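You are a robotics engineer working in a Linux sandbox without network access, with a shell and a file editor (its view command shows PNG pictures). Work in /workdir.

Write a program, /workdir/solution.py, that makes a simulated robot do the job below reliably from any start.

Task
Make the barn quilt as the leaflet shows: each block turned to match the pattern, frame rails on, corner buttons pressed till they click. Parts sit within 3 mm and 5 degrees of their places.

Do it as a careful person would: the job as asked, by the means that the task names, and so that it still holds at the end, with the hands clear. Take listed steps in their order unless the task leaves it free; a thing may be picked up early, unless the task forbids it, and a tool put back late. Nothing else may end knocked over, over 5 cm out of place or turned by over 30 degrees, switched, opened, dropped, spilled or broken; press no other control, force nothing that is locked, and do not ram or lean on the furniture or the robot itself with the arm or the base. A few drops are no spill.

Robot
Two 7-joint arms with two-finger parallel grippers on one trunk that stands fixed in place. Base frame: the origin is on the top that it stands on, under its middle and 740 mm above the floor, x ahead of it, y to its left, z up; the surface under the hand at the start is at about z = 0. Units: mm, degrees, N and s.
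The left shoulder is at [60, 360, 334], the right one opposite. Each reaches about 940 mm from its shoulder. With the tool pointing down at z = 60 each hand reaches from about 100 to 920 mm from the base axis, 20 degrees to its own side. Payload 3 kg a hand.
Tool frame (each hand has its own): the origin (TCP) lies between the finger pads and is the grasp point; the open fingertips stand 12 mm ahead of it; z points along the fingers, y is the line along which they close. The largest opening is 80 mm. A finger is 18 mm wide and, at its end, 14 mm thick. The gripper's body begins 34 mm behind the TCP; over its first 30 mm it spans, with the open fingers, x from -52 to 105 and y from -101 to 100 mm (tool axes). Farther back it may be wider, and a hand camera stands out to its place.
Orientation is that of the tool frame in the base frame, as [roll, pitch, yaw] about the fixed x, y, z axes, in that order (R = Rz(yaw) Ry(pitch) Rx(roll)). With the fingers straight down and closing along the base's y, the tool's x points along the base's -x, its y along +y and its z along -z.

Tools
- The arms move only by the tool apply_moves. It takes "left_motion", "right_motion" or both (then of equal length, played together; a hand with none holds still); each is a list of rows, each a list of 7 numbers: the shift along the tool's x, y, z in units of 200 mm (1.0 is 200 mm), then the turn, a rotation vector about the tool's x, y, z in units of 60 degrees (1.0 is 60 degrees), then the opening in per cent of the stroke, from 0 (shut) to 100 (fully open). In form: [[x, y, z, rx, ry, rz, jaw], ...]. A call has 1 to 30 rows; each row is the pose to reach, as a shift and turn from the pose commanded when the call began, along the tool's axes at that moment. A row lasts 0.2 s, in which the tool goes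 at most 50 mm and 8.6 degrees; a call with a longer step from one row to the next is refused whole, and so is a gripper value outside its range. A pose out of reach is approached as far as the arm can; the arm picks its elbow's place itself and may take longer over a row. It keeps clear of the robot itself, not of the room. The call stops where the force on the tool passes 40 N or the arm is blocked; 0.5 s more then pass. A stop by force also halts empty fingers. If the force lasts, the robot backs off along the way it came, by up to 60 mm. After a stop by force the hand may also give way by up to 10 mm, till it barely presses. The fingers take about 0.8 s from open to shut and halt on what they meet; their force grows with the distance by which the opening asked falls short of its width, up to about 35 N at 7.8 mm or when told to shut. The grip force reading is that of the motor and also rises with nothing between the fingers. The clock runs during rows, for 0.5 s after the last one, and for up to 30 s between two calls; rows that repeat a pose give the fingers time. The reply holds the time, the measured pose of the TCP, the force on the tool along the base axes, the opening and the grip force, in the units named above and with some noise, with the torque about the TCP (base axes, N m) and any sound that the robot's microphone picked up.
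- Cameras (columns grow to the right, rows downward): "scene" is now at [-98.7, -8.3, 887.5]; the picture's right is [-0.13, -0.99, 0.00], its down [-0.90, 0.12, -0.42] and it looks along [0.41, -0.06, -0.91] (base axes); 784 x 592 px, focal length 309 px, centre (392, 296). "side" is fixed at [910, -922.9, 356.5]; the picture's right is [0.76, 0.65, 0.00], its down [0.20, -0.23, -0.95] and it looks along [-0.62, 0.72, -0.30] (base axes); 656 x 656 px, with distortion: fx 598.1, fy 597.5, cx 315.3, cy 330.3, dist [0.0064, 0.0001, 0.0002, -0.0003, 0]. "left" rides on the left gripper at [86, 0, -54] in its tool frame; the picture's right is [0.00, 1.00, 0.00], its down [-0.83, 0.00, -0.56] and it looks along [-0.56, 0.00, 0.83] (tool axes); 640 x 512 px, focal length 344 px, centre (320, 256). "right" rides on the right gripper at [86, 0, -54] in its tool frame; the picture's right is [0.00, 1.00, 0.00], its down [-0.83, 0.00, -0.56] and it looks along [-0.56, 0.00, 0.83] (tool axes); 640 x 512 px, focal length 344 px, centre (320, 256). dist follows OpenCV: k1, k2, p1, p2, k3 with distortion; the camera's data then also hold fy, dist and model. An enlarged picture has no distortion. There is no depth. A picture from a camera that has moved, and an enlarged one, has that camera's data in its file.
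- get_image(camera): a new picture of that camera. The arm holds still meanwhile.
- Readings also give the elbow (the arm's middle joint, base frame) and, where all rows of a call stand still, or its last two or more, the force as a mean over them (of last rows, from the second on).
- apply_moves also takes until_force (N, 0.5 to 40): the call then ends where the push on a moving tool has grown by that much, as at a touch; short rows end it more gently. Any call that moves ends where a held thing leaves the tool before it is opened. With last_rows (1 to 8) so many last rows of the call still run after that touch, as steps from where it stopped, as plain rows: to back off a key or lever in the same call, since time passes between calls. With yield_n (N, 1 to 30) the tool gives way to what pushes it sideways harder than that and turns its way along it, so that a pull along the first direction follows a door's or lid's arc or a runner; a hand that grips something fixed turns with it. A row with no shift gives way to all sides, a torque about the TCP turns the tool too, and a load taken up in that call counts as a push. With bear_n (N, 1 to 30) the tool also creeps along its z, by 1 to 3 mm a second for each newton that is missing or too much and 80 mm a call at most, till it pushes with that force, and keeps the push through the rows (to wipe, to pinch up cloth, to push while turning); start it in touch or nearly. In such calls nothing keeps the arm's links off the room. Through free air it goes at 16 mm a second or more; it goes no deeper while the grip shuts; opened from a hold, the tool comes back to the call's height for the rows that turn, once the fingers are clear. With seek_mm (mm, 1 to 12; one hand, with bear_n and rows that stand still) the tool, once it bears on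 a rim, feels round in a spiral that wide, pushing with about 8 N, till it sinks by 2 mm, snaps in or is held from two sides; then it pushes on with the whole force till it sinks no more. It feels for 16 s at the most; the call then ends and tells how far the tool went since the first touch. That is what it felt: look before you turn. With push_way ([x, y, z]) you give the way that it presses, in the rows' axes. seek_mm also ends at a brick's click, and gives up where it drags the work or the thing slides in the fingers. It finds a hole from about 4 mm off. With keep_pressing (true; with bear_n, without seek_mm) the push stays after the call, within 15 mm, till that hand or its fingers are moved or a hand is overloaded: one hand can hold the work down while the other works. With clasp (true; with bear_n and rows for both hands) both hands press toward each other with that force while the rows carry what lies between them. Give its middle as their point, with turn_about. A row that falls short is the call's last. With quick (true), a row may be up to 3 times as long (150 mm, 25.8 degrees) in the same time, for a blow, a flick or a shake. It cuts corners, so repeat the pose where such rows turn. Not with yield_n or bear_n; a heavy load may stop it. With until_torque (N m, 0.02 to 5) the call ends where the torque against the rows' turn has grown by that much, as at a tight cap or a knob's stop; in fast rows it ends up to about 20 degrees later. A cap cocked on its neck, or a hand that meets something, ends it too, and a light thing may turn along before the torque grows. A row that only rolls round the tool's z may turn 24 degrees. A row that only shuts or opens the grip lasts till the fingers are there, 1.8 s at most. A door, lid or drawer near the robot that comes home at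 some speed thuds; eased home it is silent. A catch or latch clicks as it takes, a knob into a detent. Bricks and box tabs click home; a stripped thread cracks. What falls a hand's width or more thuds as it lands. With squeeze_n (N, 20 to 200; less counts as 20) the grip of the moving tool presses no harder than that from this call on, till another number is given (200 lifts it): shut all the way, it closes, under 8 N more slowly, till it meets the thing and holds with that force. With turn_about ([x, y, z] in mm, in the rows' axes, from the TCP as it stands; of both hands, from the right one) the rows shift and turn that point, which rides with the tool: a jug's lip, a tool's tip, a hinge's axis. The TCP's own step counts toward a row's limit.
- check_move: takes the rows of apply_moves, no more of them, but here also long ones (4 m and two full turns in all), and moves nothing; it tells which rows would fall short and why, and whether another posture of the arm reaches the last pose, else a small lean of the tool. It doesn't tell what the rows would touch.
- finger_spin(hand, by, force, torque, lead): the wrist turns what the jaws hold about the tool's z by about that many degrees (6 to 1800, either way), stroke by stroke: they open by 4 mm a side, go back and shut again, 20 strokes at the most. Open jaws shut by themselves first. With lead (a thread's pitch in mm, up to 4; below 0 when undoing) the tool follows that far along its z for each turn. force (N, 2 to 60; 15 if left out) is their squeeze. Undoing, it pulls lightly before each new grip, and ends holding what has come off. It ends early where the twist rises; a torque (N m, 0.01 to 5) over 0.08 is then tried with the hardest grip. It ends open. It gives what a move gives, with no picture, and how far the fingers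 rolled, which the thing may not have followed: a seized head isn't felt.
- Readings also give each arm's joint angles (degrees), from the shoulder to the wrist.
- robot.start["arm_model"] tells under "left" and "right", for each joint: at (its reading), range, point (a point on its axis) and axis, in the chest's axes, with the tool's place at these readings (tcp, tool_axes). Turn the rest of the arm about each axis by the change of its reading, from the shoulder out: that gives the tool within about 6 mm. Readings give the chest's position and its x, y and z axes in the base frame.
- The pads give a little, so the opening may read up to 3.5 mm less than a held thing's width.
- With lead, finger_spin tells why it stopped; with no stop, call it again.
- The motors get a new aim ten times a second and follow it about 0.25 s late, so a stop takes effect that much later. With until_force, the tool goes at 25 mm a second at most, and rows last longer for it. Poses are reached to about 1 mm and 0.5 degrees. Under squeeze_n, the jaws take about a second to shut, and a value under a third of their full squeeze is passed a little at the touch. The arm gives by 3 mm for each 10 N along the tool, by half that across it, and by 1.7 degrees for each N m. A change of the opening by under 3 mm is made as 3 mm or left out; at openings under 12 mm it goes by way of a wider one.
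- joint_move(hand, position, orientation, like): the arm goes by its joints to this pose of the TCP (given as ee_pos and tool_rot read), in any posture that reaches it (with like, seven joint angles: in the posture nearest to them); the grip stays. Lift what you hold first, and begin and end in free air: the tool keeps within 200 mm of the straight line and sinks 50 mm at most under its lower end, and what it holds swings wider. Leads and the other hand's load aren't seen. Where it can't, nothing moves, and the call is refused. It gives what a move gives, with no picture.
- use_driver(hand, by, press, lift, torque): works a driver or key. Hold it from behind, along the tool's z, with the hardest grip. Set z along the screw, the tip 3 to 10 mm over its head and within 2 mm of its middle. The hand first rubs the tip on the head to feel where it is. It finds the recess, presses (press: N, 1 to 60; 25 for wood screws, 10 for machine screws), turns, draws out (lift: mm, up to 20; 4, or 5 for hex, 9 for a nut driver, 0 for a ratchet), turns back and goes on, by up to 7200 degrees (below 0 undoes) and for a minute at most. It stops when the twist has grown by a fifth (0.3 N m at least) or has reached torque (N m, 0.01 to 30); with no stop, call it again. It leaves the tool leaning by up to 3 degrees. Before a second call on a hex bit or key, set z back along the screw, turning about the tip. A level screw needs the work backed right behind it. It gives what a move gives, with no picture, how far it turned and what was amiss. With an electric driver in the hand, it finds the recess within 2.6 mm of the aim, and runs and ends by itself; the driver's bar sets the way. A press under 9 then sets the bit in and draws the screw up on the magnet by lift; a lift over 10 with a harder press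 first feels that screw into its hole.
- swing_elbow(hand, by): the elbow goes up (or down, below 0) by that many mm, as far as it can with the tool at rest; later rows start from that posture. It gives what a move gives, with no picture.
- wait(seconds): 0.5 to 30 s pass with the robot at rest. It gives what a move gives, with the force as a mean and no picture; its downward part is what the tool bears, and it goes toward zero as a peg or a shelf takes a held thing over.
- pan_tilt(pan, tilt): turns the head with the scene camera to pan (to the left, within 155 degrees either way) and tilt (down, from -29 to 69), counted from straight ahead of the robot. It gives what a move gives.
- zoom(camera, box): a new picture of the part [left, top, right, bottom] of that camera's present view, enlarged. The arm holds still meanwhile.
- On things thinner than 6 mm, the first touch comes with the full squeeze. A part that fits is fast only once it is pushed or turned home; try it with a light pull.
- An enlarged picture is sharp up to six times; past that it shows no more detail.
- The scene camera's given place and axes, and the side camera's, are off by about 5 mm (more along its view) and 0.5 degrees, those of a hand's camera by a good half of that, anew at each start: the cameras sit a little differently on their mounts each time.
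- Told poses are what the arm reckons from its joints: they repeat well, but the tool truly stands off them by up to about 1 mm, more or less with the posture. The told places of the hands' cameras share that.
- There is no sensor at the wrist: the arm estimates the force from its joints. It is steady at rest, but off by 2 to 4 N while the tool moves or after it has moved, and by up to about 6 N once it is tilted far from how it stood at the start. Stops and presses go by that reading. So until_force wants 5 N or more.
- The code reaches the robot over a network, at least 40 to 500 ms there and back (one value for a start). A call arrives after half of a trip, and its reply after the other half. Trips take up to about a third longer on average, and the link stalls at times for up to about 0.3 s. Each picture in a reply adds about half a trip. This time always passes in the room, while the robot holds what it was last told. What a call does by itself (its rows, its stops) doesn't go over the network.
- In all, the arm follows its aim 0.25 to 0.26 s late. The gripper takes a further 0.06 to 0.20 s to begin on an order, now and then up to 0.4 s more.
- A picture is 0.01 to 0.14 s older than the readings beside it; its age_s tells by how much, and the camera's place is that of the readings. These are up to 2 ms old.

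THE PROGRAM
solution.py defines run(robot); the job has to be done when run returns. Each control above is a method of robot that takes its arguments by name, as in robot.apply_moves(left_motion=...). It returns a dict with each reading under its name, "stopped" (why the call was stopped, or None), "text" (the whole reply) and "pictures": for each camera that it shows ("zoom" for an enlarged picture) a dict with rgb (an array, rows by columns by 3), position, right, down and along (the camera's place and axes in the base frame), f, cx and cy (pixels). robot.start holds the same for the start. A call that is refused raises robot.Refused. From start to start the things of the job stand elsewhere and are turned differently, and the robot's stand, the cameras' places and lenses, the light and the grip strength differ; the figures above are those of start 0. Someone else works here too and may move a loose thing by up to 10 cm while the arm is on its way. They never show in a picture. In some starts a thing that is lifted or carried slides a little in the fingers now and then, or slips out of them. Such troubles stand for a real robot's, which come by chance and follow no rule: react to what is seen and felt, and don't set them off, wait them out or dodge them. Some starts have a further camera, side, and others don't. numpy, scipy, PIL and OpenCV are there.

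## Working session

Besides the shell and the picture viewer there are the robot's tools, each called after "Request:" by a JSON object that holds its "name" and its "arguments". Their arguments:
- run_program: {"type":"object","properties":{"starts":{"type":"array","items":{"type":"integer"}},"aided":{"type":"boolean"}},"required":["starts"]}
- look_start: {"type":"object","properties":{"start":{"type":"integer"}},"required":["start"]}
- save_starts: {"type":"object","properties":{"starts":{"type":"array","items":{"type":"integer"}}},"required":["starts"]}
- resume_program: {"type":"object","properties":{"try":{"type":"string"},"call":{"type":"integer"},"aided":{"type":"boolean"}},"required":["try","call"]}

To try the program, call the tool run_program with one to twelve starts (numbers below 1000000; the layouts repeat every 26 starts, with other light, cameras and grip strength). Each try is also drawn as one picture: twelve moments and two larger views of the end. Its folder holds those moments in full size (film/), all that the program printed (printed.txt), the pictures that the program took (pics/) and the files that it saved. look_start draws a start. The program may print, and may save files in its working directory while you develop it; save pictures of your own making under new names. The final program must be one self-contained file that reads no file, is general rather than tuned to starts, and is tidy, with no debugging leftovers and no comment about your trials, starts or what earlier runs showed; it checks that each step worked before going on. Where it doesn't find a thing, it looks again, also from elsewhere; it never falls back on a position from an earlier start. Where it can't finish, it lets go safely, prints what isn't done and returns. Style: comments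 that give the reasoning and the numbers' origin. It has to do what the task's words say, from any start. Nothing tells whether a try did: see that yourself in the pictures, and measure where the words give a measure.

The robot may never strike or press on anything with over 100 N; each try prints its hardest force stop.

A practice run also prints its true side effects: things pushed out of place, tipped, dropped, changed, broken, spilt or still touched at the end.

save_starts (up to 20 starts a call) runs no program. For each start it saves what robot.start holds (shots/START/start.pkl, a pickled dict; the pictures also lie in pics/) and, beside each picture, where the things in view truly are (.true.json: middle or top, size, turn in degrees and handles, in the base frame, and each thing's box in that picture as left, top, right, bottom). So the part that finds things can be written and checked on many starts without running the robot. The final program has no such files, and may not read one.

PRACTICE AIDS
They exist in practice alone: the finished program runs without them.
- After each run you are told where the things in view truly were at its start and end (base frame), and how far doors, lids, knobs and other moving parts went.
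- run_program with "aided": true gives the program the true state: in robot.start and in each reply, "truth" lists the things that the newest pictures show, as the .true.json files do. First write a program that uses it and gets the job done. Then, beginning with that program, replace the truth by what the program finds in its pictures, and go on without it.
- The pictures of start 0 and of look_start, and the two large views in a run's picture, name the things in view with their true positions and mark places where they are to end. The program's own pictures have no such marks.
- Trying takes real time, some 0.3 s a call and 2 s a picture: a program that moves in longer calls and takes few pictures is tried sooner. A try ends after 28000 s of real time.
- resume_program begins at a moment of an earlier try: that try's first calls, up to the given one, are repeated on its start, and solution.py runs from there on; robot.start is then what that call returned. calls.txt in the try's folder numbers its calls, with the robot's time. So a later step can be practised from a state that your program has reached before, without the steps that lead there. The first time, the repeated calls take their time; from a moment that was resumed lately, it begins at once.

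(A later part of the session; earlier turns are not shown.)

```bash
cd /workdir; python /tmp/a3.py | grep -E "14_start(39|40)|REF" | awk '{printf "%s | ", $0; if (NR%2==0) print ""}' | cut -c1-200 | head -50
```

```text
14_start39 199 l joi 43 6 2 [252, 155, 151, 98] 3 | 14_start39 201 l joi 22 6 2 [236, 151, 150, 121] 3 | 
14_start39 203 l joi 48 6 2 [247, 179, 181, 148] 3 | 14_start39 206 l REF 26 6 2 [175, 152, 154, 97] 3 | 
14_start39 207 l REF 28 6 2 [208, 160, 162, 117] 3 | 14_start39 208 l REF 36 6 2 [227, 168, 170, 131] 3 | 
14_start39 209 l joi 42 6 2 [236, 173, 169, 135] 3 | 14_start39 211 l REF 27 6 2 [203, 158, 155, 110] 3 | 
14_start39 212 l joi 32 6 2 [218, 164, 160, 124] 3 | 14_start39 216 l joi 38 6 2 [248, 166, 166, 121] 3 | 
14_start39 218 l joi 21 6 2 [209, 152, 152, 119] 3 | 14_start39 220 l joi 49 6 2 [264, 177, 179, 133] 3 | 
14_start39 221 l joi 47 6 2 [246, 179, 181, 149] 3 | 14_start39 224 l app 47 6 2 [247, 179, 181, 150] 3 | 
14_start39 226 l app 52 6 2 [232, 183, 185, 153] 3 | 14_start39 228 l REF 25 6 2 [221, 154, 176, 138] 3 | 
14_start39 229 l joi 30 6 2 [218, 162, 182, 149] 3 | 14_start39 231 l REF 25 6 2 [218, 156, 179, 145] 3 | 
14_start39 232 l joi 53 6 2 [268, 172, 184, 139] 3 | 14_start39 234 l joi 28 6 2 [243, 155, 171, 145] 3 | 
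14_start39 236 l joi 23 6 2 [230, 152, 171, 143] 3 | 14_start39 238 l joi 22 6 2 [243, 151, 169, 147] 3 | 
14_start39 241 l app 22 6 2 [243, 151, 169, 147] 3 | 14_start39 242 l app 40 6 2 [178, 164, 186, 147] 3 | 
14_start39 246 l app 51 6 2 [173, 163, 185, 145] 3 | 14_start39 249 l app 36 6 2 [172, 164, 186, 146] 3 | 
14_start39 253 l app 51 6 2 [173, 163, 186, 146] 3 | 14_start39 255 l app 39 6 2 [174, 163, 185, 146] 3 | 
14_start39 256 l app 23 6 2 [212, 152, 170, 148] 3 | 14_start39 267 l app 51 6 2 [171, 162, 185, 146] 3 | 
14_start39 270 l app 34 6 2 [176, 163, 186, 146] 3 | 14_start39 273 l app 39 6 2 [175, 164, 187, 146] 3 | 
14_start39 277 l app 22 6 2 [210, 151, 169, 147] 3 | 14_start39 279 l joi 28 6 2 [215, 155, 191, 151] 3 | 
14_start39 280 l joi 45 6 2 [228, 170, 230, 227] 3 | 14_start39 281 l REF 51 5 2 [182, 178, 188, 141] 3 | 
14_start39 282 l joi 25 6 2 [187, 153, 173, 142] 3 | 14_start39 284 l REF 38 6 2 [180, 162, 172, 130] 3 | 
14_start39 285 l joi 34 6 2 [227, 144, 167, 158] 3 | 14_start39 287 l REF 26 6 2 [197, 150, 163, 131] 3 | 
14_start39 288 l joi 25 6 2 [209, 144, 161, 141] 3 | 14_start39 290 l joi 43 6 2 [248, 149, 180, 185] 3 | 
14_start39 292 l REF 18 6 2 [204, 142, 159, 145] 3 | 14_start39 293 l joi 22 6 2 [224, 140, 163, 167] 3 | 
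14_start39 295 l joi 49 6 2 [267, 172, 168, 151] 3 | 14_start39 297 l REF 18 6 2 [215, 146, 154, 136] 3 | 
14_start39 298 l joi 24 6 2 [240, 151, 154, 143] 3 | 14_start39 300 l joi 36 7 2 [234, 154, 161, 157] 3 | 
14_start39 302 l REF 21 8 2 [199, 152, 158, 132] 3 | 14_start39 303 l REF 24 7 2 [215, 150, 155, 145] 3 | 
14_start39 306 l REF 48 6 2 [231, 174, 184, 161] 3 | 14_start39 307 l REF 56 6 2 [262, 184, 192, 183] 3 | 
14_start39 310 l REF 33 6 2 [232, 162, 187, 177] 3 | 14_start39 311 l joi 46 6 2 [266, 174, 204, 212] 3 | 
14_start39 313 l joi 51 6 2 [265, 170, 198, 204] 3 | 14_start39 315 l REF 30 6 2 [214, 155, 174, 156] 3 | 
14_start39 316 l joi 34 6 2 [238, 158, 182, 182] 3 | 14_start39 322 l REF 44 6 2 [219, 172, 186, 156] 3 | 
14_start39 323 l REF 34 6 2 [200, 163, 160, 118] 3 | 14_start39 324 l REF 44 6 2 [233, 173, 177, 152] 3 | 
14_start39 325 l REF 51 6 2 [250, 181, 189, 172] 3 | 14_start39 328 l joi 24 7 2 [227, 146, 153, 147] 3 | 
14_start39 330 l REF 24 6 2 [196, 150, 157, 129] 3 | 14_start40 144 l REF 38 6 2 [232, 162, 182, 159] 25 | 
14_start40 147 l joi 40 6 2 [243, 146, 153, 144] 25 | 14_start40 149 l joi 47 6 2 [250, 156, 168, 125] 25 | 
14_start40 152 l app 47 6 2 [250, 155, 167, 125] 25 | 14_start40 153 l app 42 6 2 [191, 159, 181, 158] 24 | 
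14_start40 157 l app 47 6 2 [230, 154, 167, 125] 25 | 14_start40 159 l joi 31 6 2 [238, 135, 166, 151] 25 | 
14_start40 160 l joi 20 6 2 [240, 136, 168, 149] 25 | 14_start40 163 l app 21 6 2 [240, 137, 168, 148] 25 | 
14_start40 164 l app 39 6 2 [240, 136, 168, 149] 25 | 14_start40 168 l app 22 6 2 [241, 137, 169, 149] 25 | 
14_start40 177 l app 43 8 0 [239, 135, 167, 148] 25 | 
```

```bash
cd /workdir; cat > /tmp/a4.py <<'E'
exec(open('/workdir/dev/real.py').read())
np.set_printoptions(suppress=True,precision=0,linewidth=200,legacy='1.25')
out=pickle.load(open('/tmp/rows.pkl','rb'));seen=set()
def seg(p,a,b):
    t=np.clip((p-a)@(b-a)/((b-a)@(b-a)),0,1);return np.linalg.norm(p-a-t[...,None]*(b-a),axis=-1)
def segseg(a,b,c,d): return seg(a+np.linspace(0,1,60)[:,None]*(b-a),c,d).min()
P0,P1=POLE_FOOT,POLE_FOOT+850*POLE_AXIS;Z0,Z1=np.zeros(3),np.array([0,0,334.])
for name,i,h,t,q,o,d,lk,lj,ax in out:
    F=link_frames(h,q);E,W,J,T=F[4,:3,3],F[5,:3,3],F[7,:3,3],F[8,:3,3]
    key=(name,t,tuple(np.int32(q/4)))
    if key in seen: continue
    seen.add(key)
    v=[segseg(E,W,P0,P1),seg(W,P0,P1),segseg(W,T,P0,P1),seg(W,Z0,Z1),segseg(W,T,Z0,Z1),segseg(E,W,Z0,Z1)]
    if name.endswith(('39','40')) and h=='left' and v[1]<200 and i<260 or (v[1]<135): print(name[1:],i,h[0],t,np.int32(W),np.int32(J),np.int32(v))
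E
python /tmp/a4.py | awk '{printf "%s | ", $0; if (NR%2==0) print ""}' | head -60
```

```text
10_start4 921 l REF [ 87  10 336] [111 -73 345] [129 129 125  88  88  88] | 10_start4 924 l joi [ 90   4 326] [131 -73 329] [130 130 129  90  90  89] | 
12_start34 252 r joi [   5 -122  293] [ -70 -167  289] [129 129 123 122 122 122] | 14_start39 198 l REF [ 38 -46 327] [  -3 -123  327] [91 92 89 60 60 55] | 
14_start39 201 l joi [101 -77 326] [  77 -162  329] [158 161 160 127 127 118] | 14_start39 203 l joi [104 -53 291] [  65 -132  291] [148 148 138 117 117 114] | 
14_start39 206 l REF [ 37 -97 307] [ -10 -171  307] [113 122 122 104 104  79] | 14_start39 207 l REF [ 72 -77 299] [  28 -154  299] [131 132 131 105 105  94] | 
14_start39 208 l REF [ 88 -66 295] [  47 -143  295] [139 140 135 110 110 103] | 14_start39 209 l joi [ 96 -61 357] [  57 -139  355] [151 153 153 116 116 114] | 
14_start39 211 l REF [ 68 -81 334] [  25 -157  334] [132 136 136 106 106  96] | 14_start39 212 l joi [ 83 -72 347] [  41 -149  345] [142 145 145 111 111 106] | 
14_start39 216 l joi [112 -64 327] [  82 -147  327] [163 165 164 129 129 123] | 14_start39 218 l joi [ 74 -82 316] [  36 -161  316] [136 140 140 111 111  98] | 
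14_start39 220 l joi [138 -57 292] [ 106 -139  291] [181 181 172 150 150 146] | 14_start39 221 l joi [103 -53 292] [  64 -132  292] [147 147 137 116 116 113] | 
14_start39 224 l app [104 -53 292] [  66 -132  292] [149 149 138 117 117 115] | 14_start39 225 l app [ 83 -71 265] [  13 -124  265] [134 134 115 110 107 110] | 
14_start39 226 l app [144 -65 301] [  85 -130  301] [191 191 157 158 150 158] | 14_start39 228 l REF [ 56 -72 333] [  24 -154  324] [120 121 109  91  91  85] | 
14_start39 229 l joi [ 98 -71 307] [  49 -144  300] [152 152 118 121 113 120] | 14_start39 231 l REF [ 76 -72 318] [  36 -149  308] [136 136 112 105 103 101] | 
14_start39 234 l joi [104 -70 339] [  76 -153  331] [161 161 138 125 124 123] | 14_start39 236 l joi [ 80 -72 336] [  50 -154  327] [141 141 124 108 108 104] | 
14_start39 238 l joi [111 -73 300] [  85 -157  290] [164 164 138 134 130 129] | 14_start39 241 l app [112 -73 299] [  86 -157  289] [165 165 138 134 130 129] | 
14_start39 242 l app [ 82 -87 254] [  16 -145  254] [141 141 108 120 106 119] | 14_start39 246 l app [ 87 -91 223] [  18 -146  224] [143 143 109 126 109 125] | 
14_start39 249 l app [ 84 -90 274] [  15 -145  275] [146 146 110 123 107 123] | 14_start39 253 l app [ 86 -90 223] [  17 -146  224] [142 142 108 125 108 124] | 
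14_start39 255 l app [ 86 -90 253] [  18 -146  254] [145 145 109 124 108 124] | 14_start39 281 l REF [  1 -85 344] [ -44 -156  322] [80 96 96 85 85 68] | 
14_start39 284 l REF [ 41 -88 356] [  -3 -157  326] [114 124 124 100 100  91] | 14_start39 287 l REF [ 50 -86 383] [  14 -163  361] [121 131 131 111 108 107] | 
14_start39 302 l REF [ 49 -84 394] [  14 -163  377] [119 131 131 115 111 112] | 14_start39 306 l REF [ 51 -58 354] [  19 -138  340] [108 111 111  79  79  77] | 
14_start39 307 l REF [ 74 -41 363] [  51 -126  355] [126 127 127  90  89  90] | 14_start39 310 l REF [ 74 -63 351] [  44 -143  327] [130 133 133  99  99  95] | 
14_start39 315 l REF [ 65 -75 361] [  31 -153  339] [127 133 133 103 103  99] | 14_start39 322 l REF [ 51 -63 338] [  13 -140  321] [110 112 112  81  81  75] | 
14_start39 323 l REF [ 45 -80 340] [   3 -157  338] [111 118 118  92  92  81] | 14_start39 324 l REF [ 72 -59 337] [  36 -139  330] [126 128 127  93  93  88] | 
14_start39 325 l REF [ 84 -47 335] [  52 -129  326] [134 134 132  97  97  94] | 14_start39 330 l REF [ 51 -87 373] [  14 -165  357] [120 131 131 108 107 103] | 
14_start40 144 l REF [ 58 -63 326] [  29 -146  322] [117 117 102  86  85  82] | 14_start40 147 l joi [115 -82 310] [ 104 -169  305] [171 172 160 141 141 132] | 
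14_start40 149 l joi [117 -71 294] [  98 -156  287] [167 167 139 137 131 134] | 14_start40 152 l app [118 -71 294] [  98 -157  287] [168 168 140 138 132 135] | 
14_start40 153 l app [ 88 -83 247] [  29 -148  251] [142 142 110 121 107 121] | 14_start40 157 l app [148 -84 286] [ 100 -158  287] [199 199 142 170 140 170] | 
14_start40 159 l joi [103 -90 344] [  97 -173  315] [168 171 108 137 106 131] | 14_start40 160 l joi [ 45 -87 334] [  63 -167  301] [109 124 106  99  98  81] | 
14_start40 163 l app [ 45 -87 334] [  64 -167  301] [109 123 106  98  98  81] | 14_start40 164 l app [ 42 -88 266] [  63 -167  233] [103 115 104  98  98  65] | 
14_start40 168 l app [ 45 -85 335] [  63 -166  303] [108 122 105  97  96  80] | 14_start40 177 l app [ 42 -90 235] [  63 -168  202] [102 113 104  99  99  66] | 
```

```bash
cd /workdir; cat > /tmp/a5.py <<'E'
exec(open('/workdir/dev/real.py').read())
np.set_printoptions(suppress=True,precision=0,linewidth=200,legacy='1.25')
out=pickle.load(open('/tmp/rows.pkl','rb'));seen=set()
def poled(p): return np.hypot(p[...,1],(p-POLE_FOOT)@np.cross(POLE_AXIS,[0,1,0]))
res={}
for name,i,h,t,q,o,d,lk,lj,ax in out:
    F=link_frames(h,q);key=(name,t,tuple(np.int32(q/4)))
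    if key in seen: continue
    seen.add(key)
    c,r=BALL_CENTRE[BALL_LINK==5],BALL_RADIUS[BALL_LINK==5]
    a=(poled(apply(F[5],c))-r).min();b=(poled(apply(F[5],c*[1,-1,1]))-r).min()
    if min(a,b)<75: res.setdefault((h,t),[]).append((int(b),int(a),name[1:3]+name[9:],i))
for k,v in res.items(): print(k,len(v),sorted(v)[:14],'...',sorted(v)[-4:] if k[1]=='REF' else '', 'min own',min(x[1] for x in v))
R=Run('014_start39');print(R.pics(225,332))
E
python /tmp/a5.py; ls runs/014_start39/film | head -20
```

```text
('right', 'joi') 44 [(8, 121, '1234', 252), (28, 139, '1234', 255), (38, 149, '100', 167), (52, 52, '130', 80), (57, 57, '130', 42), (58, 111, '130', 97), (63, 164, '1227', 158), (74, 173, '1227', 153), (77, 74, '130', 30), (99, 62, '100', 217), (107, 43, '1427', 213), (117, 42, '109', 97), (135, 73, '1226', 257), (138, 67, '1231', 138)] ...  min own 42
('right', 'app') 130 [(27, 138, '1234', 258), (29, 138, '1234', 263), (32, 141, '1234', 259), (38, 150, '100', 170), (63, 61, '1226', 576), (67, 62, '1226', 575), (69, 63, '1226', 578), (72, 64, '1226', 574), (83, 68, '1226', 579), (92, 67, '100', 221), (92, 69, '100', 225), (95, 41, '1427', 221), (96, 40, '1427', 217), (100, 63, '100', 220)] ...  min own 35
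('left', 'joi') 40 [(14, 135, '1439', 320), (15, 133, '1439', 218), (17, 139, '1439', 212), (18, 140, '1439', 304), (20, 20, '104', 943), (20, 133, '1439', 236), (21, 110, '104', 924), (21, 141, '1439', 221), (22, 142, '1439', 203), (23, 134, '1439', 288), (26, 147, '1439', 209), (28, 144, '1439', 229), (29, 144, '1439', 316), (30, 146, '1439', 282)] ...  min own 20
('left', 'REF') 26 [(-35, 85, '1439', 198), (-30, 83, '1439', 281), (-13, 106, '1439', 322), (-12, 105, '1439', 306), (-5, 111, '1439', 323), (-1, 115, '1439', 284), (0, 107, '1440', 144), (0, 121, '1439', 307), (0, 121, '1439', 324), (1, 114, '1439', 206), (3, 112, '1439', 302), (4, 111, '1439', 228), (4, 118, '1439', 287), (5, 117, '1439', 330)] ... [(20, 132, '1439', 292), (21, 126, '1439', 303), (22, 135, '1439', 297), (74, 183, '104', 916)] min own 83
('left', 'app') 19 [(18, 126, '1439', 225), (20, 132, '1439', 242), (22, 133, '1439', 253), (22, 133, '1439', 267), (22, 133, '1439', 273), (22, 133, '1440', 153), (22, 142, '1439', 224), (23, 134, '1439', 246), (25, 136, '1439', 255), (25, 136, '1439', 270), (27, 137, '1439', 249), (40, 93, '1440', 168), (42, 92, '1440', 163), (43, 156, '1439', 241)] ...  min own 79
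[240, 244, 251, 261, 265, 272]
00_0s.png
01_13s.png
02_46s.png
03_71s.png
04_95s.png
05_120s.png
06_161s.png
07_199s.png
08_251s.png
09_312s.png
10_385s.png
11_462s.png
```

```bash
cd /workdir; cat > /tmp/a6.py <<'E'
exec(open('/workdir/dev/real.py').read())
R=Run('014_start39');i=[k for k in R.pics() if R.L[k][0]=='get_image' and R.L[k][1]['camera']=='scene'][-1]
ims=[]
for f,c in (('10_385s',275),('09_312s',227)):
  for mir in (1,-1):
    im=cv2.imread(R.dir+f'/film/{f}.png');p=R.pic(i);print(im.shape,p['rgb'].shape)
    im=cv2.resize(im,p['rgb'].shape[1::-1]);v=View(p,R.cams['scene']);q=postures(R.L[c][2])['left'];F=link_frames('left',q)
    im=cv2.resize(im,None,fx=2,fy=2)
    for l,cen,r in zip(BALL_LINK,BALL_CENTRE,BALL_RADIUS):
        s=np.ones(3)
        if l in(1,3,5,7,0): s[1]=mir
        if l in(2,4,6): s[2]=mir
        loc=v.local(apply(F[l],(cen*s)[None]))[0];cv2.circle(im,tuple(np.int32(2*v.pixels(loc))),int(2*r*v.focal/loc[2]),(0,0,255) if mir==1 else (0,200,0),1)
    ims.append(im[300:1000,0:1000])
sheet(ims,2,'/tmp/o.png',.75)
E
python /tmp/a6.py
```

```text
(400, 640, 3) (592, 784, 3)
(400, 640, 3) (592, 784, 3)
(400, 640, 3) (592, 784, 3)
(400, 640, 3) (592, 784, 3)
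```

View /tmp/o.png

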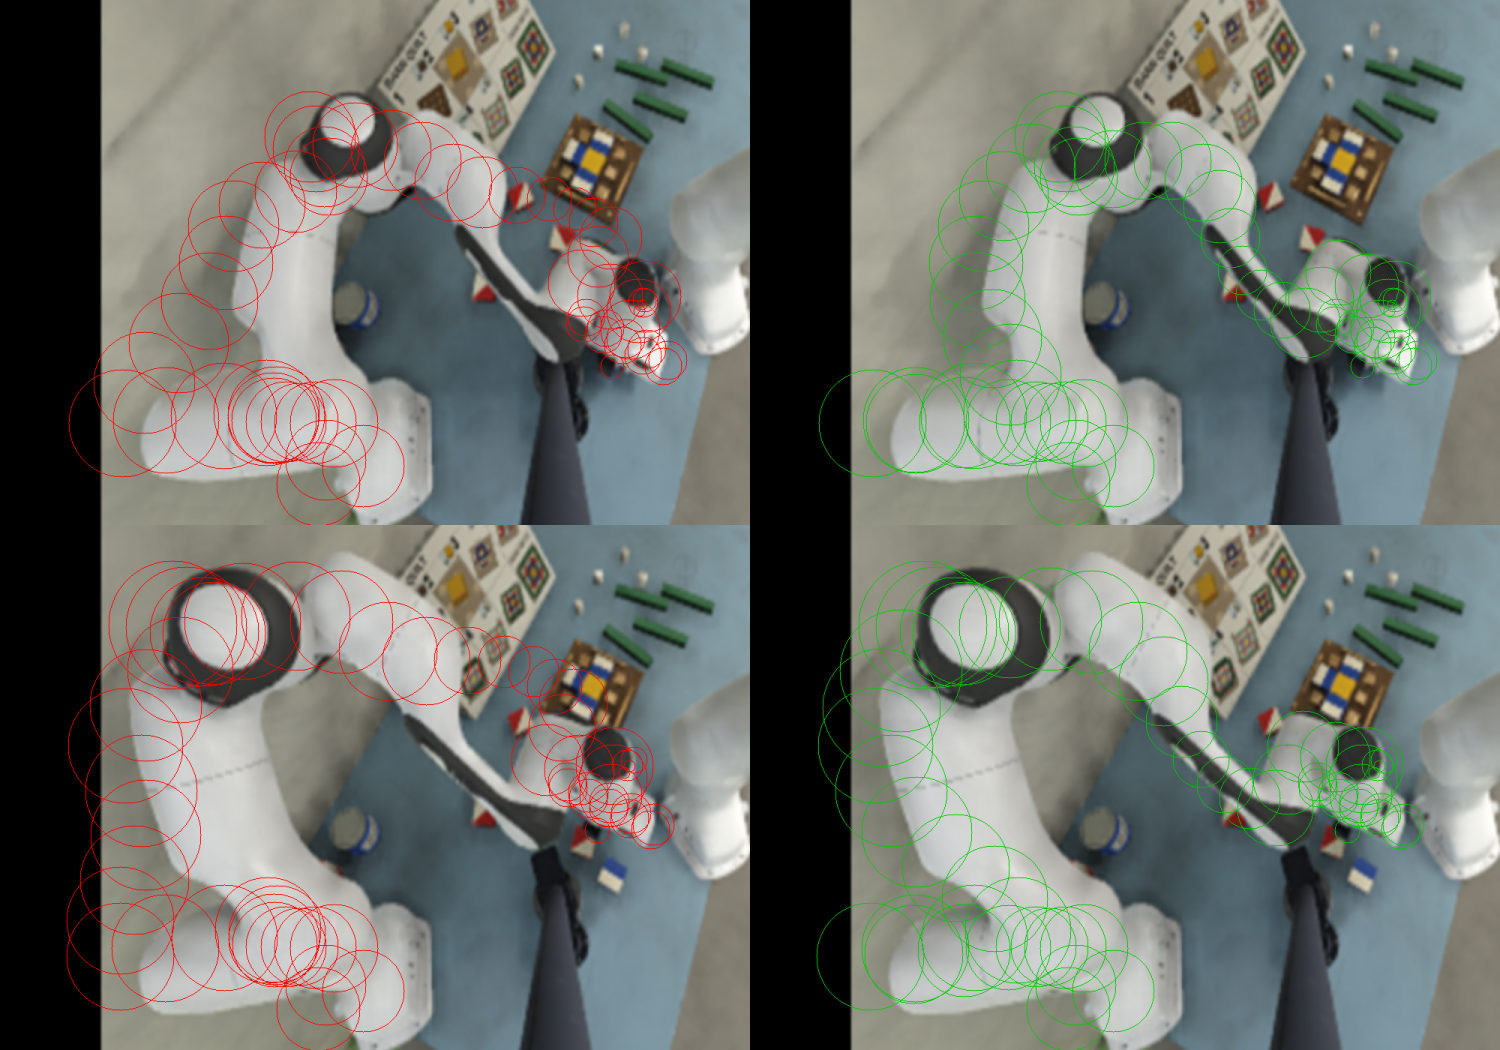

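```bash
cd /workdir; cp -r src dev/src_v3; cat dev/sub.py; grep -n "ball_centres\|BALL_CENTRE" src/*.py dev/*.py | grep -v "_all.py" | cut -c1-170; python dev/stops.py 014_start2{6,7,8,9} 014_start3{2,6} 014_start40 | cut -c1-220
```

```text
def sub(f,a,b):
    f='/workdir/src/'+f;s=open(f).read();assert s.count(a)==1,(f,s.count(a),a);open(f,'w').write(s.replace(a,b))
src/c_arm.py:32:BALL_CENTRE, BALL_RADIUS = np.hsplit(np.vstack(list(BALLS.values())), [3])
src/c_arm.py:83:def ball_centres(frames):
src/c_arm.py:84:    return np.concatenate([apply(frames[..., link, :, :], BALL_CENTRE[BALL_LINK == link]) for link in BALLS], -2)
src/c_arm.py:90:    first, second = ball_centres(link_frames(hand, np.array([q, other])))[:, BALL_LINK >= 3]
src/e_room.py:42:        view.hide_balls(ball_centres(frames)[shown], BALL_RADIUS[shown] + 6)
src/f_plan.py:9:BASE_CENTRES = np.vstack([BALL_CENTRE[BALL_LINK == 0] + [*at, 0] for at in SHOULDERS.values()])
src/f_plan.py:55:        self.other = np.r_[ball_centres(frames), [frames[8, :3, 3]]], np.r_[BALL_RADIUS, 50]
src/f_plan.py:60:        balls, tool = ball_centres(frames), frames[..., 8, :, :]
src/i_job.py:64:            balls = ball_centres(link_frames(hand, q))
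dev/diag.py:2:    frames=link_frames(m.hand,q);balls,tool=ball_centres(frames),frames[8];mv,w,l=balls[MOVING],balls[WRIST],apply(tool,load)
dev/fake.py:164:            for b,r,l in zip(ball_centres(F),BALL_RADIUS,BALL_LINK):
dev/t_jm.py:4:    b=ball_centres(link_frames(h,q))[MOVING];d=np.hypot(b[:,1],(b-POLE_FOOT)@np.cross(POLE_AXIS,[0,1,0]))-POLE_RADIUS-BALL_RADIUS[MOVING];k=d.argmin();retur
014_start27 277 apply_moves None stopped in row 10 (right hand): the held thing left the tool; the commanded pose is now the measured one
014_start28 211 apply_moves 9 stops so far: 1, the hardest at 40 N | stopped in row 19 (right hand): the force on the tool passed its limit at 40 N (the readings are from after th
014_start32 23 joint_move None stops so far: 1 | stopped (right hand): the arm was blocked (arm near the robot's body); the commanded pose is now the measured 
014_start32 184 apply_moves 9 stops so far: 2, the hardest at 40 N | stopped in row 13 (right hand): the force on the tool passed its limit at 40 N (the readings are from after th
014_start32 199 apply_moves None stopped in row 5 (right hand): the held thing left the tool; the commanded pose is now the measured one
014_start32 241 apply_moves None stopped in row 5 (right hand): the held thing left the tool; the commanded pose is now the measured one
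014_start32 315 apply_moves None stopped in row 6 (right hand): the held thing left the tool; the commanded pose is now the measured one
014_start32 338 apply_moves None stopped in row 5 (right hand): the held thing left the tool; the commanded pose is now the measured one
014_start36 448 apply_moves 9 stops so far: 1, the hardest at 40 N | stopped in row 20 (right hand): the force on the tool passed its limit at 40 N (the readings are from after th
```

```bash
cd /workdir; python - <<'E'
exec(open('/workdir/dev/sub.py').read())
sub('c_arm.py','''# Spheres (x, y, z, radius) that fill the links as the cameras show them; 8 is the tool frame.
''','''# Spheres (x, y, z, radius) that fill the right arm's links as the cameras show them; 8 is the
# tool frame.  The left arm is its mirror image.
''')
sub('c_arm.py','''CAMERA_BALL = int(''','''MIRROR = np.where(np.isin(BALL_LINK, (2, 4, 6))[:, None], [1, 1, -1], [1, -1, 1])      # in the plane of the arm
CAMERA_BALL = int(''')
sub('c_arm.py','''def ball_centres(frames):
    return np.concatenate([apply(frames[..., link, :, :], BALL_CENTRE[BALL_LINK == link]) for link in BALLS], -2)''',
'''def ball_centres(hand, frames):
    centres = BALL_CENTRE * MIRROR if hand == "left" else BALL_CENTRE
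    return np.concatenate([apply(frames[..., link, :, :], centres[BALL_LINK == link]) for link in BALLS], -2)''')
sub('c_arm.py','ball_centres(link_frames(hand, np.array','ball_centres(hand, link_frames(hand, np.array')
sub('e_room.py','ball_centres(frames)','ball_centres(hand, frames)')
sub('f_plan.py','np.r_[ball_centres(frames), [','np.r_[ball_centres(OTHER[hand], frames), [')
sub('f_plan.py','balls, tool = ball_centres(frames)','balls, tool = ball_centres(self.hand, frames)')
sub('i_job.py','ball_centres(link_frames(hand, q))','ball_centres(hand, link_frames(hand, q))')
E
sed -i 's/ball_centres(frames),frames\[8\]/ball_centres(m.hand,frames),frames[8]/' dev/diag.py; sed -n 160,165p dev/fake.py | cut -c1-200
python dev/calls.py 014_start28 205-216 | cut -c1-330; . dev/f.sh; f 014_start28 205 216; python dev/calls.py 014_start32 20-25 180-186| cut -c1-300;  f 014_start32 178 188; python dev/calls.py 014_start36 443-450 | cut -c1-200;  f 014_start36 443 452
```

```text
        for U,f in sorted(items,key=lambda it:(it[0][2,3]>13,-np.linalg.norm(it[0][:2,3]-eye[:2]))): f()
        poly(circle(50,0,42),(30,30,32));poly(PLATE_MIDDLE+lattice(*[(-1,1)]*3)*PLATE_HALF,(30,30,32));poly(np.r_[POLE_FOOT+circle(18,0),POLE_FOOT+circle(18,0)+780*POLE_AXIS],(30,30,32))
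        for h,q in s.q.items():
            F=link_frames(h,q)
            for b,r,l in zip(ball_centres(F),BALL_RADIUS,BALL_LINK):
                d=b-eye
206 get_image right
207 apply r 7 330.6 [286.8, -182.9, 48.5] [-179  -15  -81] [  28    6    7 -166  -44  159   26] w 48.6 F [1.0, 0.3, 3.4] 
208 apply r 1 332.0 [286.7, -183.0, 48.4] [-179  -15  -81] [  28    6    7 -166  -45  159   26] w 59.7 F [0.7, 0.6, 3.5] 
209 apply r 1 333.1 [286.4, -183.5, 65.8] [-179  -15  -81] [  28    1    9 -167  -37  157   20] w 59.7 F [0.2, 1.0, 0.2] 
210 apply r 1 334.7 [286.7, -182.5, 65.8] [-179  -15  -81] [  28    1    9 -167  -37  157   20] w 0.0 F [-0.5, 0.5, -0.1] 
211 apply r 23 339.4 [287.1, -182.4, 46.4] [-179  -15  -81] [  28    6    7 -165  -45  159   26] w 5.1 F [0.2, 0.3, 2.0] stops so far: 1, the hardest at 40 N | stopped in row 19 (right hand): the force on the tool passed its limit at 40 N (the readings are from after the stop); the commande
212 apply r 1 340.5 [286.6, -182.7, 65.8] [180 -15 -81] [  27    1    9 -167  -37  157   19] w 0.0 F [0.8, -0.3, 1.1] stops so far: 1, the hardest at 40 N
213 apply r 3 341.9 [286.0, -181.8, 136.3] [-179  -14  -81] [  33  -17   10 -170  -16  144    2] w 0.0 F [0.1, -0.6, 0.3] stops so far: 1, the hardest at 40 N
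215 get_image right
216 joint r [  60   -2    0 -160    0  158   32] 345.8 [245.2, -30.7, 120.2] [-179    0 -107] [  56   -2    4 -160    0  158   33] w 0.0 F [-0.1, -0.2, 2.2] stops so far: 1, the hardest at 40 N
[206] held counts 131 131 133 [ 0. -0. -0. -0. -0. -0.]
[206] miss [0.1 0.5 0.1] grasp [ 0.3 -0.2 22. ] (0.93, array([ 336.7, -175.4,    0.2]), 8.24)
[207] down 26.50 26.12 [1.0, 0.3, 3.4]
[211] press 9 0.45 [0.2, 0.3, 2.0] False
[215] share 1.0
[215] 343 s: a blue striped block is in place
20 joint r [ 154   17 -136 -162 -138  208  -34] 26.8 [256.4, -216.6, 160.5] [179 -10  60] [ 150   18 -133 -163 -135  209  -38] w 30.3 F [0.9, -0.5, -0.8] 
22 get_image right
23 joint r [ 111    2  -74 -163  -81  166   -7] 30.2 [293.3, -111.6, 95.5] [168 -21  33] [ 130    1  -89 -162 -100  167  -26] w 30.3 F [0.1, -1.1, -1.4] stops so far: 1 | stopped (right hand): the arm was blocked (arm near the robot's body); the commanded pose is now the measured one
24 pan_t r 0 31.3 [293.2, -111.7, 95.5] [168 -21  33] [ 130    1  -89 -162 -100  167  -26] w 30.3 F [0.0, -1.1, -1.6] stops so far: 1
25 joint r [  86   -4  -59 -133  -66  130  -17] 33.4 [580.3, -188.8, 298.0] [-173  -45  -46] [  82   -4  -55 -133  -66  130  -17] w 30.3 F [1.5, -0.8, 1.4] stops so far: 1
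180 apply r 12 247.6 [342.3, -228.8, 41.5] [179 -15 -76] [  21    9    0 -162  -56  162   18] w 48.5 F [2.0, -0.6, 0.1] stops so far: 1
181 apply r 1 248.6 [342.3, -228.8, 41.4] [179 -15 -76] [  21    9    0 -162  -56  162   18] w 59.3 F [1.7, -0.6, 0.1] stops so far: 1
182 apply r 1 249.4 [342.0, -228.9, 59.0] [179 -15 -76] [  20    5    2 -164  -50  160   12] w 59.3 F [1.3, 0.0, 0.9] stops so far: 1
183 apply r 1 250.8 [342.1, -228.8, 59.0] [179 -15 -76] [  20    5    2 -164  -50  160   12] w 0.0 F [1.4, 0.2, 0.7] stops so far: 1
184 apply r 17 253.8 [342.0, -228.8, 46.2] [179 -15 -76] [  21    8    1 -162  -54  161   17] w 0.0 F [1.9, -1.3, 0.6] stops so far: 2, the hardest at 40 N | stopped in row 13 (right hand): the force on the tool passed its limit at 40 N (the readings are from after the stop); the commande
185 apply r 1 254.6 [341.8, -228.8, 59.3] [179 -15 -76] [  20    5    2 -164  -49  160   12] w 0.0 F [1.7, 1.0, 0.8] stops so far: 2, the hardest at 40 N
186 apply r 3 256.0 [341.7, -228.9, 129.1] [179 -15 -76] [  23  -12    4 -168  -27  149   -6] w 0.0 F [1.3, 1.0, 0.7] stops so far: 2, the hardest at 40 N
[178] held counts 142 142 145 [-0.   0.  -0.   0.   0.1 -0. ]
[178] miss [0.7 0.3 0.4] grasp [-0.1  0.  22. ] (0.79, array([ 330.3, -180.5,    1. ]), 13.69)
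[180] down 19.48 18.94 [2.0, -0.6, 0.1]
[184] press 9 0.22 [1.9, -1.3, 0.6] False
[188] share 1.0
[188] 257 s: a blue striped block is in place
443 apply r 1 638.8 [151.2, -95.7, 57.7] [-179  -14  -90] [  42    3   27 -166  -16  155   41] w 23.2 F [2.1, -0.2, 2.1] 
444 apply r 7 640.9 [151.7, -95.5, 48.5] [179 -15 -90] [  42    6   25 -165  -20  156   44] w 23.2 F [0.4, 0.0, 2.0] 
445 apply r 1 641.9 [151.7, -95.5, 48.5] [179 -15 -90] [  42    6   25 -166  -20  156   44] w 34.4 F [0.6, 0.0, 2.4] 
446 apply r 1 642.8 [151.4, -95.5, 65.9] [179 -15 -90] [  42    1   28 -167  -12  153   37] w 34.4 F [-0.2, 1.5, 0.9] 
447 apply r 1 644.1 [151.4, -95.5, 65.8] [179 -15 -90] [  42    1   28 -167  -12  153   38] w 0.0 F [-0.2, 1.5, 0.9] 
448 apply r 23 648.8 [151.7, -95.0, 46.2] [179 -15 -90] [  42    7   25 -165  -21  156   44] w 0.0 F [1.6, -0.2, 1.8] stops so far: 1, the hardest at 40 N | stopped in row 20 (right hand): the force o
449 apply r 1 649.6 [151.4, -95.6, 65.9] [179 -15 -90] [  41    1   29 -167  -12  153   37] w 0.0 F [1.6, 0.3, 1.4] stops so far: 1, the hardest at 40 N
450 apply r 3 651.0 [151.2, -95.4, 135.6] [179 -14 -90] [  47  -17   29 -167    6  138   23] w 0.0 F [0.5, 0.4, 0.7] stops so far: 1, the hardest at 40 N
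[444] down 26.16 26.28 [0.4, 0.0, 2.0]
[448] press 9 0.24 [1.6, -0.2, 1.8] False
[452] share 1.0
[452] 652 s: a frame rail is in place
```

```bash
cd /workdir; sed -i 's/zip(ball_centres(F)/zip(ball_centres(h,F)/' dev/fake.py; cat > /tmp/a7.py <<'E'
exec(open('/workdir/dev/real.py').read())
import collections
st=collections.defaultdict(list)
for f in sorted(glob.glob('/workdir/runs/01[24]*/calls.pkl')):
    L=pickle.load(open(f,'rb'));name=f.split('/')[-2]
    for i,(n,kw,r) in enumerate(L):
        if n=='apply_moves' and kw.get('until_force') in(9,15) and isinstance(r,dict):
            h='left' if 'left_motion' in kw else 'right'
            T=pose(r[h+'_ee_pos'],Rotation.from_euler('xyz',r[h+'_tool_rot'],degrees=True).as_matrix())
            tilt=int(round(np.degrees(np.arcsin(T[2,0]))/3)*3)
            st[kw['until_force'],tilt].append(('limit' in (r['stopped'] or ''),round(r[h+'_contact_force'][2]),r[h+'_width']))
for k,v in sorted(st.items()): print(k,len(v),'spikes',sum(x[0] for x in v),'Fz',np.percentile([x[1] for x in v],[0,10,50,90,100]),'w',max(x[2] for x in v))
L=pickle.load(open('/workdir/runs/014_start28/calls.pkl','rb'));print(L[211][2]['text']);
E
python /tmp/a7.py
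```

```text
(9, -12) 6 spikes 0 Fz [1.  1.  1.  1.5 2. ] w 0.0
(9, -3) 1 spikes 0 Fz [1. 1. 1. 1. 1.] w 0.0
(9, 0) 78 spikes 0 Fz [-1.  0.  1.  3. 10.] w 0.0
(9, 15) 39 spikes 3 Fz [0. 0. 2. 3. 5.] w 5.1
(9, 30) 41 spikes 0 Fz [-1.  0.  1.  3.  5.] w 0.0
(9, 42) 3 spikes 0 Fz [2.  2.2 3.  6.2 7. ] w 0.0
(15, -12) 1 spikes 0 Fz [5. 5. 5. 5. 5.] w 0.0
(15, 0) 23 spikes 0 Fz [-2.  0.  1.  3.  4.] w 0.0
(15, 15) 7 spikes 0 Fz [-1.  -0.4  2.   4.2  6. ] w 0.0
(15, 27) 1 spikes 0 Fz [4. 4. 4. 4. 4.] w 0.0
(15, 30) 7 spikes 0 Fz [0.  0.  3.  6.4 7. ] w 0.0
(15, 33) 1 spikes 0 Fz [1. 1. 1. 1. 1.] w 0.0
time_s: 339.4
left_ee_pos: [282.3, 95.2, 731.3]
left_tool_rot: [-179.9, 0.2, 84.8]
left_contact_force: [-0.1, -1.2, -1.4]
left_moment: [0.14, 0.01, 0.15]
left_width: 29.7
left_grip_force: 0.1
left_joint angles: [47.2, -18.1, 1.7, 75.1, 0.9, 122.9, -45.9]
left_elbow: [45.0, 372.9, 660.1]
right_ee_pos: [287.1, -182.4, 46.4]
right_tool_rot: [-179.9, -15.0, -81.3]
right_contact_force: [0.2, 0.3, 2.0]
right_moment: [-0.06, 0.03, 0.07]
right_width: 5.1
right_grip_force: 0.0
right_joint angles: [28.1, 6.8, 7.5, 165.8, -45.9, 20.1, -18.2]
right_elbow: [159.9, -294.0, 637.9]
right joints allow a turn about the tool's z of: [140.0, -190.0]
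chest position: [0.0, 0.1, 333.9]
chest axes: [[1.0, 0.0, 0.0], [0.0, 1.0, 0.0], [0.0, 0.0, 1.0]]
head pan, tilt: [-27.0, 66.0]
stops so far: 1, the hardest at 40 N
stopped in row 19 (right hand): the force on the tool passed its limit at 40 N (the readings are from after the stop); the commanded pose is now the measured one
```

```bash
cd /workdir; cat > /tmp/a8.py <<'E'
exec(open('/workdir/dev/real.py').read())
res=[]
for f in sorted(glob.glob('/workdir/runs/01[24]*/calls.pkl')):
    L=pickle.load(open(f,'rb'));name=f.split('/')[-2];cur=L[0][2]
    for i,(n,kw,r) in enumerate(L):
        if n not in('joint_move','apply_moves') or isinstance(r,str): continue
        if n=='apply_moves' and not r['stopped']:
            h='left' if 'left_motion' in kw else 'right';q=postures(cur)[h];T0=tool_at(h,q);rows=np.array(kw[h+'_motion'])
            if np.abs(rows[:,:6]).max()>.1:
                qq=q[None]
                for row in rows[::1 if len(rows)<4 else 2].tolist()+[rows[-1]]: qq,ok=reach(h,qq,(T0@nudge(np.array(row[:6])*ROW_UNITS))[None],6)
                res.append((apart(h,qq[0],postures(r)[h]),name[1:3]+name[9:],i,h[0],len(rows),np.int32(q).tolist(),np.int32(qq[0]).tolist(),np.int32(postures(r)[h]).tolist()))
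        cur=r
d=np.array([x[0] for x in res]);print(len(d),np.percentile(d,[50,90,99,99.5]))
for x in sorted(res,reverse=True)[:22]: print(int(x[0]),*x[1:])
E
python /tmp/a8.py
```

```text
1727 [ 1.56  3.37 17.45 50.79]
198 1439 263 l 2 [-33, 31, -52, -132, 27, 138, 77] [-44, 35, -47, -133, 32, 144, 67] [-20, 69, -71, -128, 71, 117, 45]
196 1439 242 l 2 [-33, 31, -52, -132, 27, 138, 77] [-43, 35, -47, -133, 32, 144, 66] [-20, 69, -71, -128, 70, 117, 45]
173 1439 225 l 2 [-39, 26, -45, -136, 38, 149, 67] [-52, 30, -39, -135, 45, 152, 54] [-22, 56, -67, -132, 75, 126, 40]
152 1234 286 r 3 [-73, 51, 77, -160, -78, 120, -105] [-86, 52, 97, -163, -64, 113, -111] [-83, 78, 93, -161, -77, 89, -104]
150 1440 153 l 2 [-31, 33, -53, -132, 24, 141, -117] [-42, 37, -48, -133, 28, 147, -126] [-23, 61, -66, -129, 61, 129, -146]
131 1440 181 l 22 [-56, 22, -8, -131, 46, 133, -10] [-57, 37, 4, -112, 70, 180, 60] [-88, 53, 44, -94, 106, 206, 1]
94 1439 267 l 8 [-20, 69, -71, -128, 71, 117, 45] [-22, 71, -67, -127, 73, 119, 45] [-17, 88, -75, -126, 85, 103, 42]
88 1439 246 l 8 [-20, 69, -71, -128, 70, 117, 45] [-22, 71, -67, -127, 73, 119, 44] [-17, 87, -74, -126, 85, 104, 42]
61 1439 274 l 14 [-19, 73, -73, -128, 73, 113, 44] [-21, 75, -69, -127, 76, 115, 44] [-17, 86, -74, -126, 84, 105, 42]
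44 1234 268 r 4 [-59, 48, 76, -149, -68, 121, -109] [-75, 44, 82, -161, -71, 124, -107] [-76, 52, 82, -161, -76, 117, -105]
39 1440 129 r 3 [73, 14, -50, -168, -54, 197, 84] [78, -20, -61, -171, -63, 165, 83] [64, -16, -44, -173, -49, 170, 74]
31 1226 509 r 22 [79, 32, -14, -131, -15, 168, 125] [31, 35, 38, -119, -27, 101, 53] [40, 31, 29, -120, -22, 103, 48]
24 1429 176 r 2 [59, 20, 13, -129, 17, 158, 159] [59, 30, 14, -127, 18, 166, 157] [67, 30, 7, -126, 30, 164, 148]
22 1243 190 r 2 [68, 28, 4, -117, 4, 160, -153] [68, 37, 4, -114, 4, 167, -153] [61, 38, 10, -114, -7, 166, -145]
21 1436 560 r 3 [32, -5, 33, -171, 8, 141, 43] [31, -26, 38, -171, 20, 120, 33] [37, -25, 30, -171, 16, 121, 36]
20 1439 276 l 1 [-17, 86, -74, -126, 84, 105, 42] [-16, 85, -77, -127, 81, 103, 42] [-17, 81, -76, -128, 78, 106, 43]
18 1439 255 l 1 [-17, 84, -73, -126, 82, 107, 43] [-16, 82, -76, -128, 79, 105, 43] [-17, 79, -75, -128, 77, 108, 43]
17 1440 116 r 22 [50, 26, -40, -162, -119, 197, -22] [64, 15, -52, -165, -84, 201, 75] [56, 12, -44, -166, -83, 199, 73]
16 1440 194 l 3 [-83, 59, 40, -80, 118, 208, -12] [-79, 51, 31, -76, 144, 210, -32] [-84, 53, 39, -77, 132, 212, -24]
14 1231 287 r 3 [-21, 10, 51, -158, -19, 133, 49] [-22, -15, 60, -159, 9, 121, 26] [-19, -12, 56, -158, 6, 121, 29]
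14 1428 178 r 8 [46, 36, 0, -111, 0, 148, 154] [46, 40, 0, -110, 0, 150, 154] [51, 40, -4, -110, 5, 150, 151]
13 1234 232 r 8 [69, 20, -1, -143, 2, 163, 153] [68, 25, -1, -141, 2, 167, 153] [73, 25, -4, -141, 9, 167, 147]
```

```bash
cd /workdir; python dev/calls.py 014_start29 226-250 315-345 | grep -v get_image | cut -c1-250 | awk '/check|joint/ || NR<8' | head -30; cat > /tmp/a9.py <<'E'
exec(open('/workdir/dev/real.py').read())
out=pickle.load(open('/tmp/rows.pkl','rb'));seen=set();res=[]
for name,i,h,t,q,o,d,lk,lj,ax in out:
    key=(name,t,tuple(np.int32(q/6)))
    if key in seen: continue
    seen.add(key);b=ball_centres(h,link_frames(h,q));A=np.flatnonzero(BALL_LINK==5)[3:];B=np.flatnonzero(BALL_LINK<=2)
    D=np.linalg.norm(b[A,None]-b[B],axis=-1)-BALL_RADIUS[A,None]-BALL_RADIUS[B]
    res.append((int(D.min()),name[1:3]+name[9:],i,h[0],t,np.int32(q).tolist(),int(BALL_LINK[B][D.min(0).argmin()])))
for r in sorted(res)[:22]: print(*r)
print([r for r in res if r[1:3]==('1432',23)])
E
python /tmp/a9.py
```

```text
227 apply r 1 307.3 [426.1, 34.5, 120.5] [-179    0 -175] [  47   18    0 -130    0  148   87] w 69.1 F [-1.5, -0.8, 0.7] 
228 apply r 2 308.3 [425.4, 36.0, 50.9] [ 179    0 -175] [  47   27    0 -128    0  155   87] w 69.1 F [-0.4, -1.4, 0.5] 
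231 check_move right hand would fall short: row 16, 17, 18, 19, 20 (row 16: joint 7 at its end (1 is at the shoulder); short by 2.0 mm and 52.0 degrees; another posture of the arm reaches the last pose)
232 apply r 3 311.0 [425.3, 35.7, 120.9] [ 179    0 -175] [  47   18    0 -129    0  147   87] w 69.1 F [-0.7, 0.3, -1.4] 
233 apply r 1 312.2 [425.4, 35.8, 120.7] [ 179    0 -175] [  47   18    0 -129    0  147   87] w 30.1 F [-0.7, 0.4, -1.2] 
236 apply r 1 315.7 [425.4, 35.8, 120.6] [ 179    0 -175] [  47   18    0 -129    0  147   87] w 69.1 F [-0.7, 0.5, -1.1] 
237 apply r 2 316.7 [426.5, 35.8, 51.1] [ 179    0 -175] [  47   27    0 -128    0  155   87] w 69.1 F [-1.6, -0.9, 0.3] 
240 check_move right hand would fall short: row 17, 18, 19, 20, 21 (row 17: the arm would meet the robot's body; short by 0.0 mm and 58.0 degrees; another posture of the arm reaches the last pose)
249 check_move right hand would fall short: row 18, 19, 20, 21, 22 (row 18: the arm would meet the robot's body; short by 0.0 mm and 64.0 degrees; another posture of the arm reaches the last pose)
321 check_move right hand would fall short: row 16, 17, 18 (row 16: the arm would meet the robot's body; short by 2.0 mm and 38.0 degrees; another posture of the arm reaches the last pose)
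330 check_move every row is in reach
-9 1226 177 r REF [-44, 58, 85, -170, -57, 110, 105] 2
-8 1227 200 r REF [-47, 47, 88, -171, -54, 121, -77] 2
2 1227 228 r REF [-45, 57, 87, -169, -53, 126, -75] 2
4 1227 212 r REF [-47, 42, 95, -170, -51, 110, -53] 2
5 1227 167 r REF [-45, 45, 89, -170, -47, 120, 99] 2
6 1226 185 r REF [-46, 53, 91, -169, -52, 112, 103] 2
6 1227 208 r REF [-49, 48, 93, -169, -50, 116, -55] 2
8 1227 215 r REF [-63, 41, 95, -169, -51, 119, -59] 2
9 1227 209 r REF [-56, 56, 93, -170, -47, 117, -60] 2
9 1227 233 r REF [-54, 45, 88, -167, -53, 123, -77] 2
9 1227 235 r REF [-67, 44, 88, -167, -53, 121, -77] 2
10 1227 203 r REF [-45, 43, 87, -168, -51, 119, -33] 2
10 135 79 r REF [0, -28, -76, -167, -63, 139, -161] 1
11 1227 181 r REF [-26, 41, 92, -170, -45, 118, 98] 2
12 1227 185 r REF [-44, 60, 97, -170, -47, 119, 97] 2
13 1227 213 r REF [-50, 45, 96, -169, -49, 110, -43] 2
13 1432 23 r joi [130, 1, -89, -162, -100, 167, -26] 1
14 1227 188 r REF [-23, 46, 93, -170, -43, 120, 97] 2
15 1227 216 r REF [-57, 45, 96, -169, -49, 115, -46] 2
15 1227 229 r REF [-43, 48, 87, -167, -52, 129, -75] 2
16 1227 175 r REF [-47, 44, 94, -170, -43, 114, 96] 2
16 1227 178 r REF [-40, 46, 95, -170, -43, 118, 98] 2
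[(13, '1432', 23, 'r', 'joi', [130, 1, -89, -162, -100, 167, -26], 1)]
```

```bash
cd /workdir; cat >> /tmp/a9.py <<'E'
print('----');print('REF',[(r[0],r[1],r[2]) for r in sorted(res) if r[4]=='REF' and r[0]>16 and r[1]!='1439'])
for r in [r for r in sorted(res) if r[4]!='REF'][:16]: print(*r)
E
python /tmp/a9.py | sed -n '/----/,$p' | cut -c1-1500
cat > /tmp/a10.py <<'E'
exec(open('/workdir/dev/real.py').read())
np.set_printoptions(suppress=True,precision=0,linewidth=200,legacy='1.25')
R=Run('014_start29')
for c in (231,240,321,330):
    n,kw,r=R.L[c];rows=np.array(kw['right_motion']);T0=R.tool(c-1);q=postures(R.reading(c-1))['right'][None]
    print(c,len(rows))
    for k,row in enumerate(rows):
        T=T0@nudge(row[:6]*ROW_UNITS);q,ok=reach('right',q,T[None],20)
        if c in(231,330) and (k%2 or k>12): print('  ',k+1,T[:3,3],int(heading(T)),np.int32(q[0]),ok,int(np.degrees(np.linalg.norm(row[3:6]*ROW_UNITS[3:]))))
E
python /tmp/a10.py
```

```text
----
REF [(17, '1227', 189), (17, '1227', 214), (18, '1226', 178), (18, '1227', 217), (18, '1227', 236), (18, '1227', 241), (19, '1227', 168), (19, '1227', 211), (19, '1227', 222), (19, '1227', 238), (23, '1227', 242), (184, '131', 96), (199, '1440', 144), (203, '104', 915), (203, '104', 916), (213, '104', 902), (222, '104', 921), (229, '104', 942), (248, '104', 908), (268, '130', 19), (269, '130', 75), (272, '102', 5), (273, '130', 20), (288, '131', 5), (289, '138', 5), (300, '109', 245), (304, '1226', 390), (308, '135', 5), (319, '109', 239), (321, '109', 269), (322, '109', 248), (322, '109', 254), (332, '109', 249), (367, '1234', 469)]
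13 1432 23 r joi [130, 1, -89, -162, -100, 167, -26] 1
18 1234 268 r app [-76, 52, 82, -161, -76, 117, -105] 2
18 1432 42 r joi [106, 2, -70, -163, -82, 165, -7] 1
19 1234 286 r app [-83, 78, 93, -161, -77, 89, -104] 2
20 135 37 r joi [-56, -19, 29, -170, -54, 172, -42] 2
22 1227 179 r joi [-37, 46, 98, -170, -41, 118, 97] 2
22 1227 206 r joi [-52, 49, 97, -168, -47, 111, -34] 2
23 1226 183 r joi [-47, 49, 96, -167, -48, 114, 101] 2
23 1234 271 r app [-73, 52, 78, -160, -78, 118, -104] 2
23 1234 285 r app [-73, 51, 77, -160, -78, 120, -105] 2
24 1234 274 r app [-74, 52, 77, -160, -78, 119, -105] 2
24 1234 489 l joi [-23, -28, -28, -169, 64, 162, -64] 2
25 1234 276 r app [-73, 52, 77, -160, -77, 118, -105] 2
25 1234 952 r app [-123, -22, 135, -165, -100, 205, 22] 2
25 135 52 r joi [-58, -8, -49, -171, -63, 166, 141] 1
26 1234 956 r app [-119, -20, 131, -164, -107, 206, 29] 2
231 22
   2 [426.  36.  45.] 4 [  47   28    0 -128    0  156   87] [ True] 0
   4 [412.  34.  70.] 19 [  45   23    2 -131   -2  154   75] [ True] 14
   6 [386.  29.  70.] 49 [  40   21    8 -135   -7  156   51] [ True] 44
   8 [360.  23.  70.] 79 [  35   19   14 -139  -13  158   27] [ True] 74
   10 [335.  16.  70.] 109 [  30   18   20 -142  -18  159    3] [ True] 104
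   12 [310.   8.  70.] 138 [  25   17   26 -146  -23  160  -21] [ True] 134
   14 [287.  -2.  70.] 168 [  19   16   32 -149  -28  161  -45] [ True] 163
   15 [276.  -7.  70.] -176 [  16   15   35 -151  -30  161  -58] [ True] 178
   16 [264. -12.  70.] -161 [  13   15   38 -153  -32  162  -70] [ True] 166
   17 [253. -18.  70.] -146 [  10   14   42 -154  -35  162  -82] [ True] 151
   18 [243. -24.  70.] -131 [   7   14   45 -156  -37  163  -94] [ True] 136
   19 [232. -31.  70.] -116 [   4   13   49 -158  -39  163 -107] [ True] 121
   20 [222. -37.  70.] -102 [   0   13   52 -159  -42  163 -119] [ True] 106
   21 [217. -40.  70.] -94 [  -1   13   54 -160  -43  164 -125] [ True] 99
   22 [217. -40.  46.] -94 [  10   18   40 -157  -56  165 -115] [ True] 99
240 25
321 23
330 16
   2 [426.  36.  46.] 4 [  46   28    0 -128    0  156   88] [ True] 0
   4 [417.  18.  70.] 12 [  44   22    2 -132   -2  155   81] [ True] 7
   6 [398. -18.  70.] 26 [  39   18    4 -140   -4  159   66] [ True] 22
   8 [378. -52.  70.] 41 [  35   14    7 -147   -6  162   52] [ True] 36
   10 [356. -85.  70.] 56 [  31   11   10 -154   -8  165   37] [ True] 51
   12 [ 333. -117.   70.] 70 [  26    7   13 -161   -8  168   22] [ True] 66
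   14 [ 309. -148.   70.] 85 [  21    3   16 -168   -6  171    4] [ True] 80
   15 [ 309. -148.   70.] 85 [  21    3   16 -168   -6  171    4] [ True] 80
   16 [ 309. -148.   46.] 85 [  26   10    8 -166  -20  176   14] [ True] 80
```

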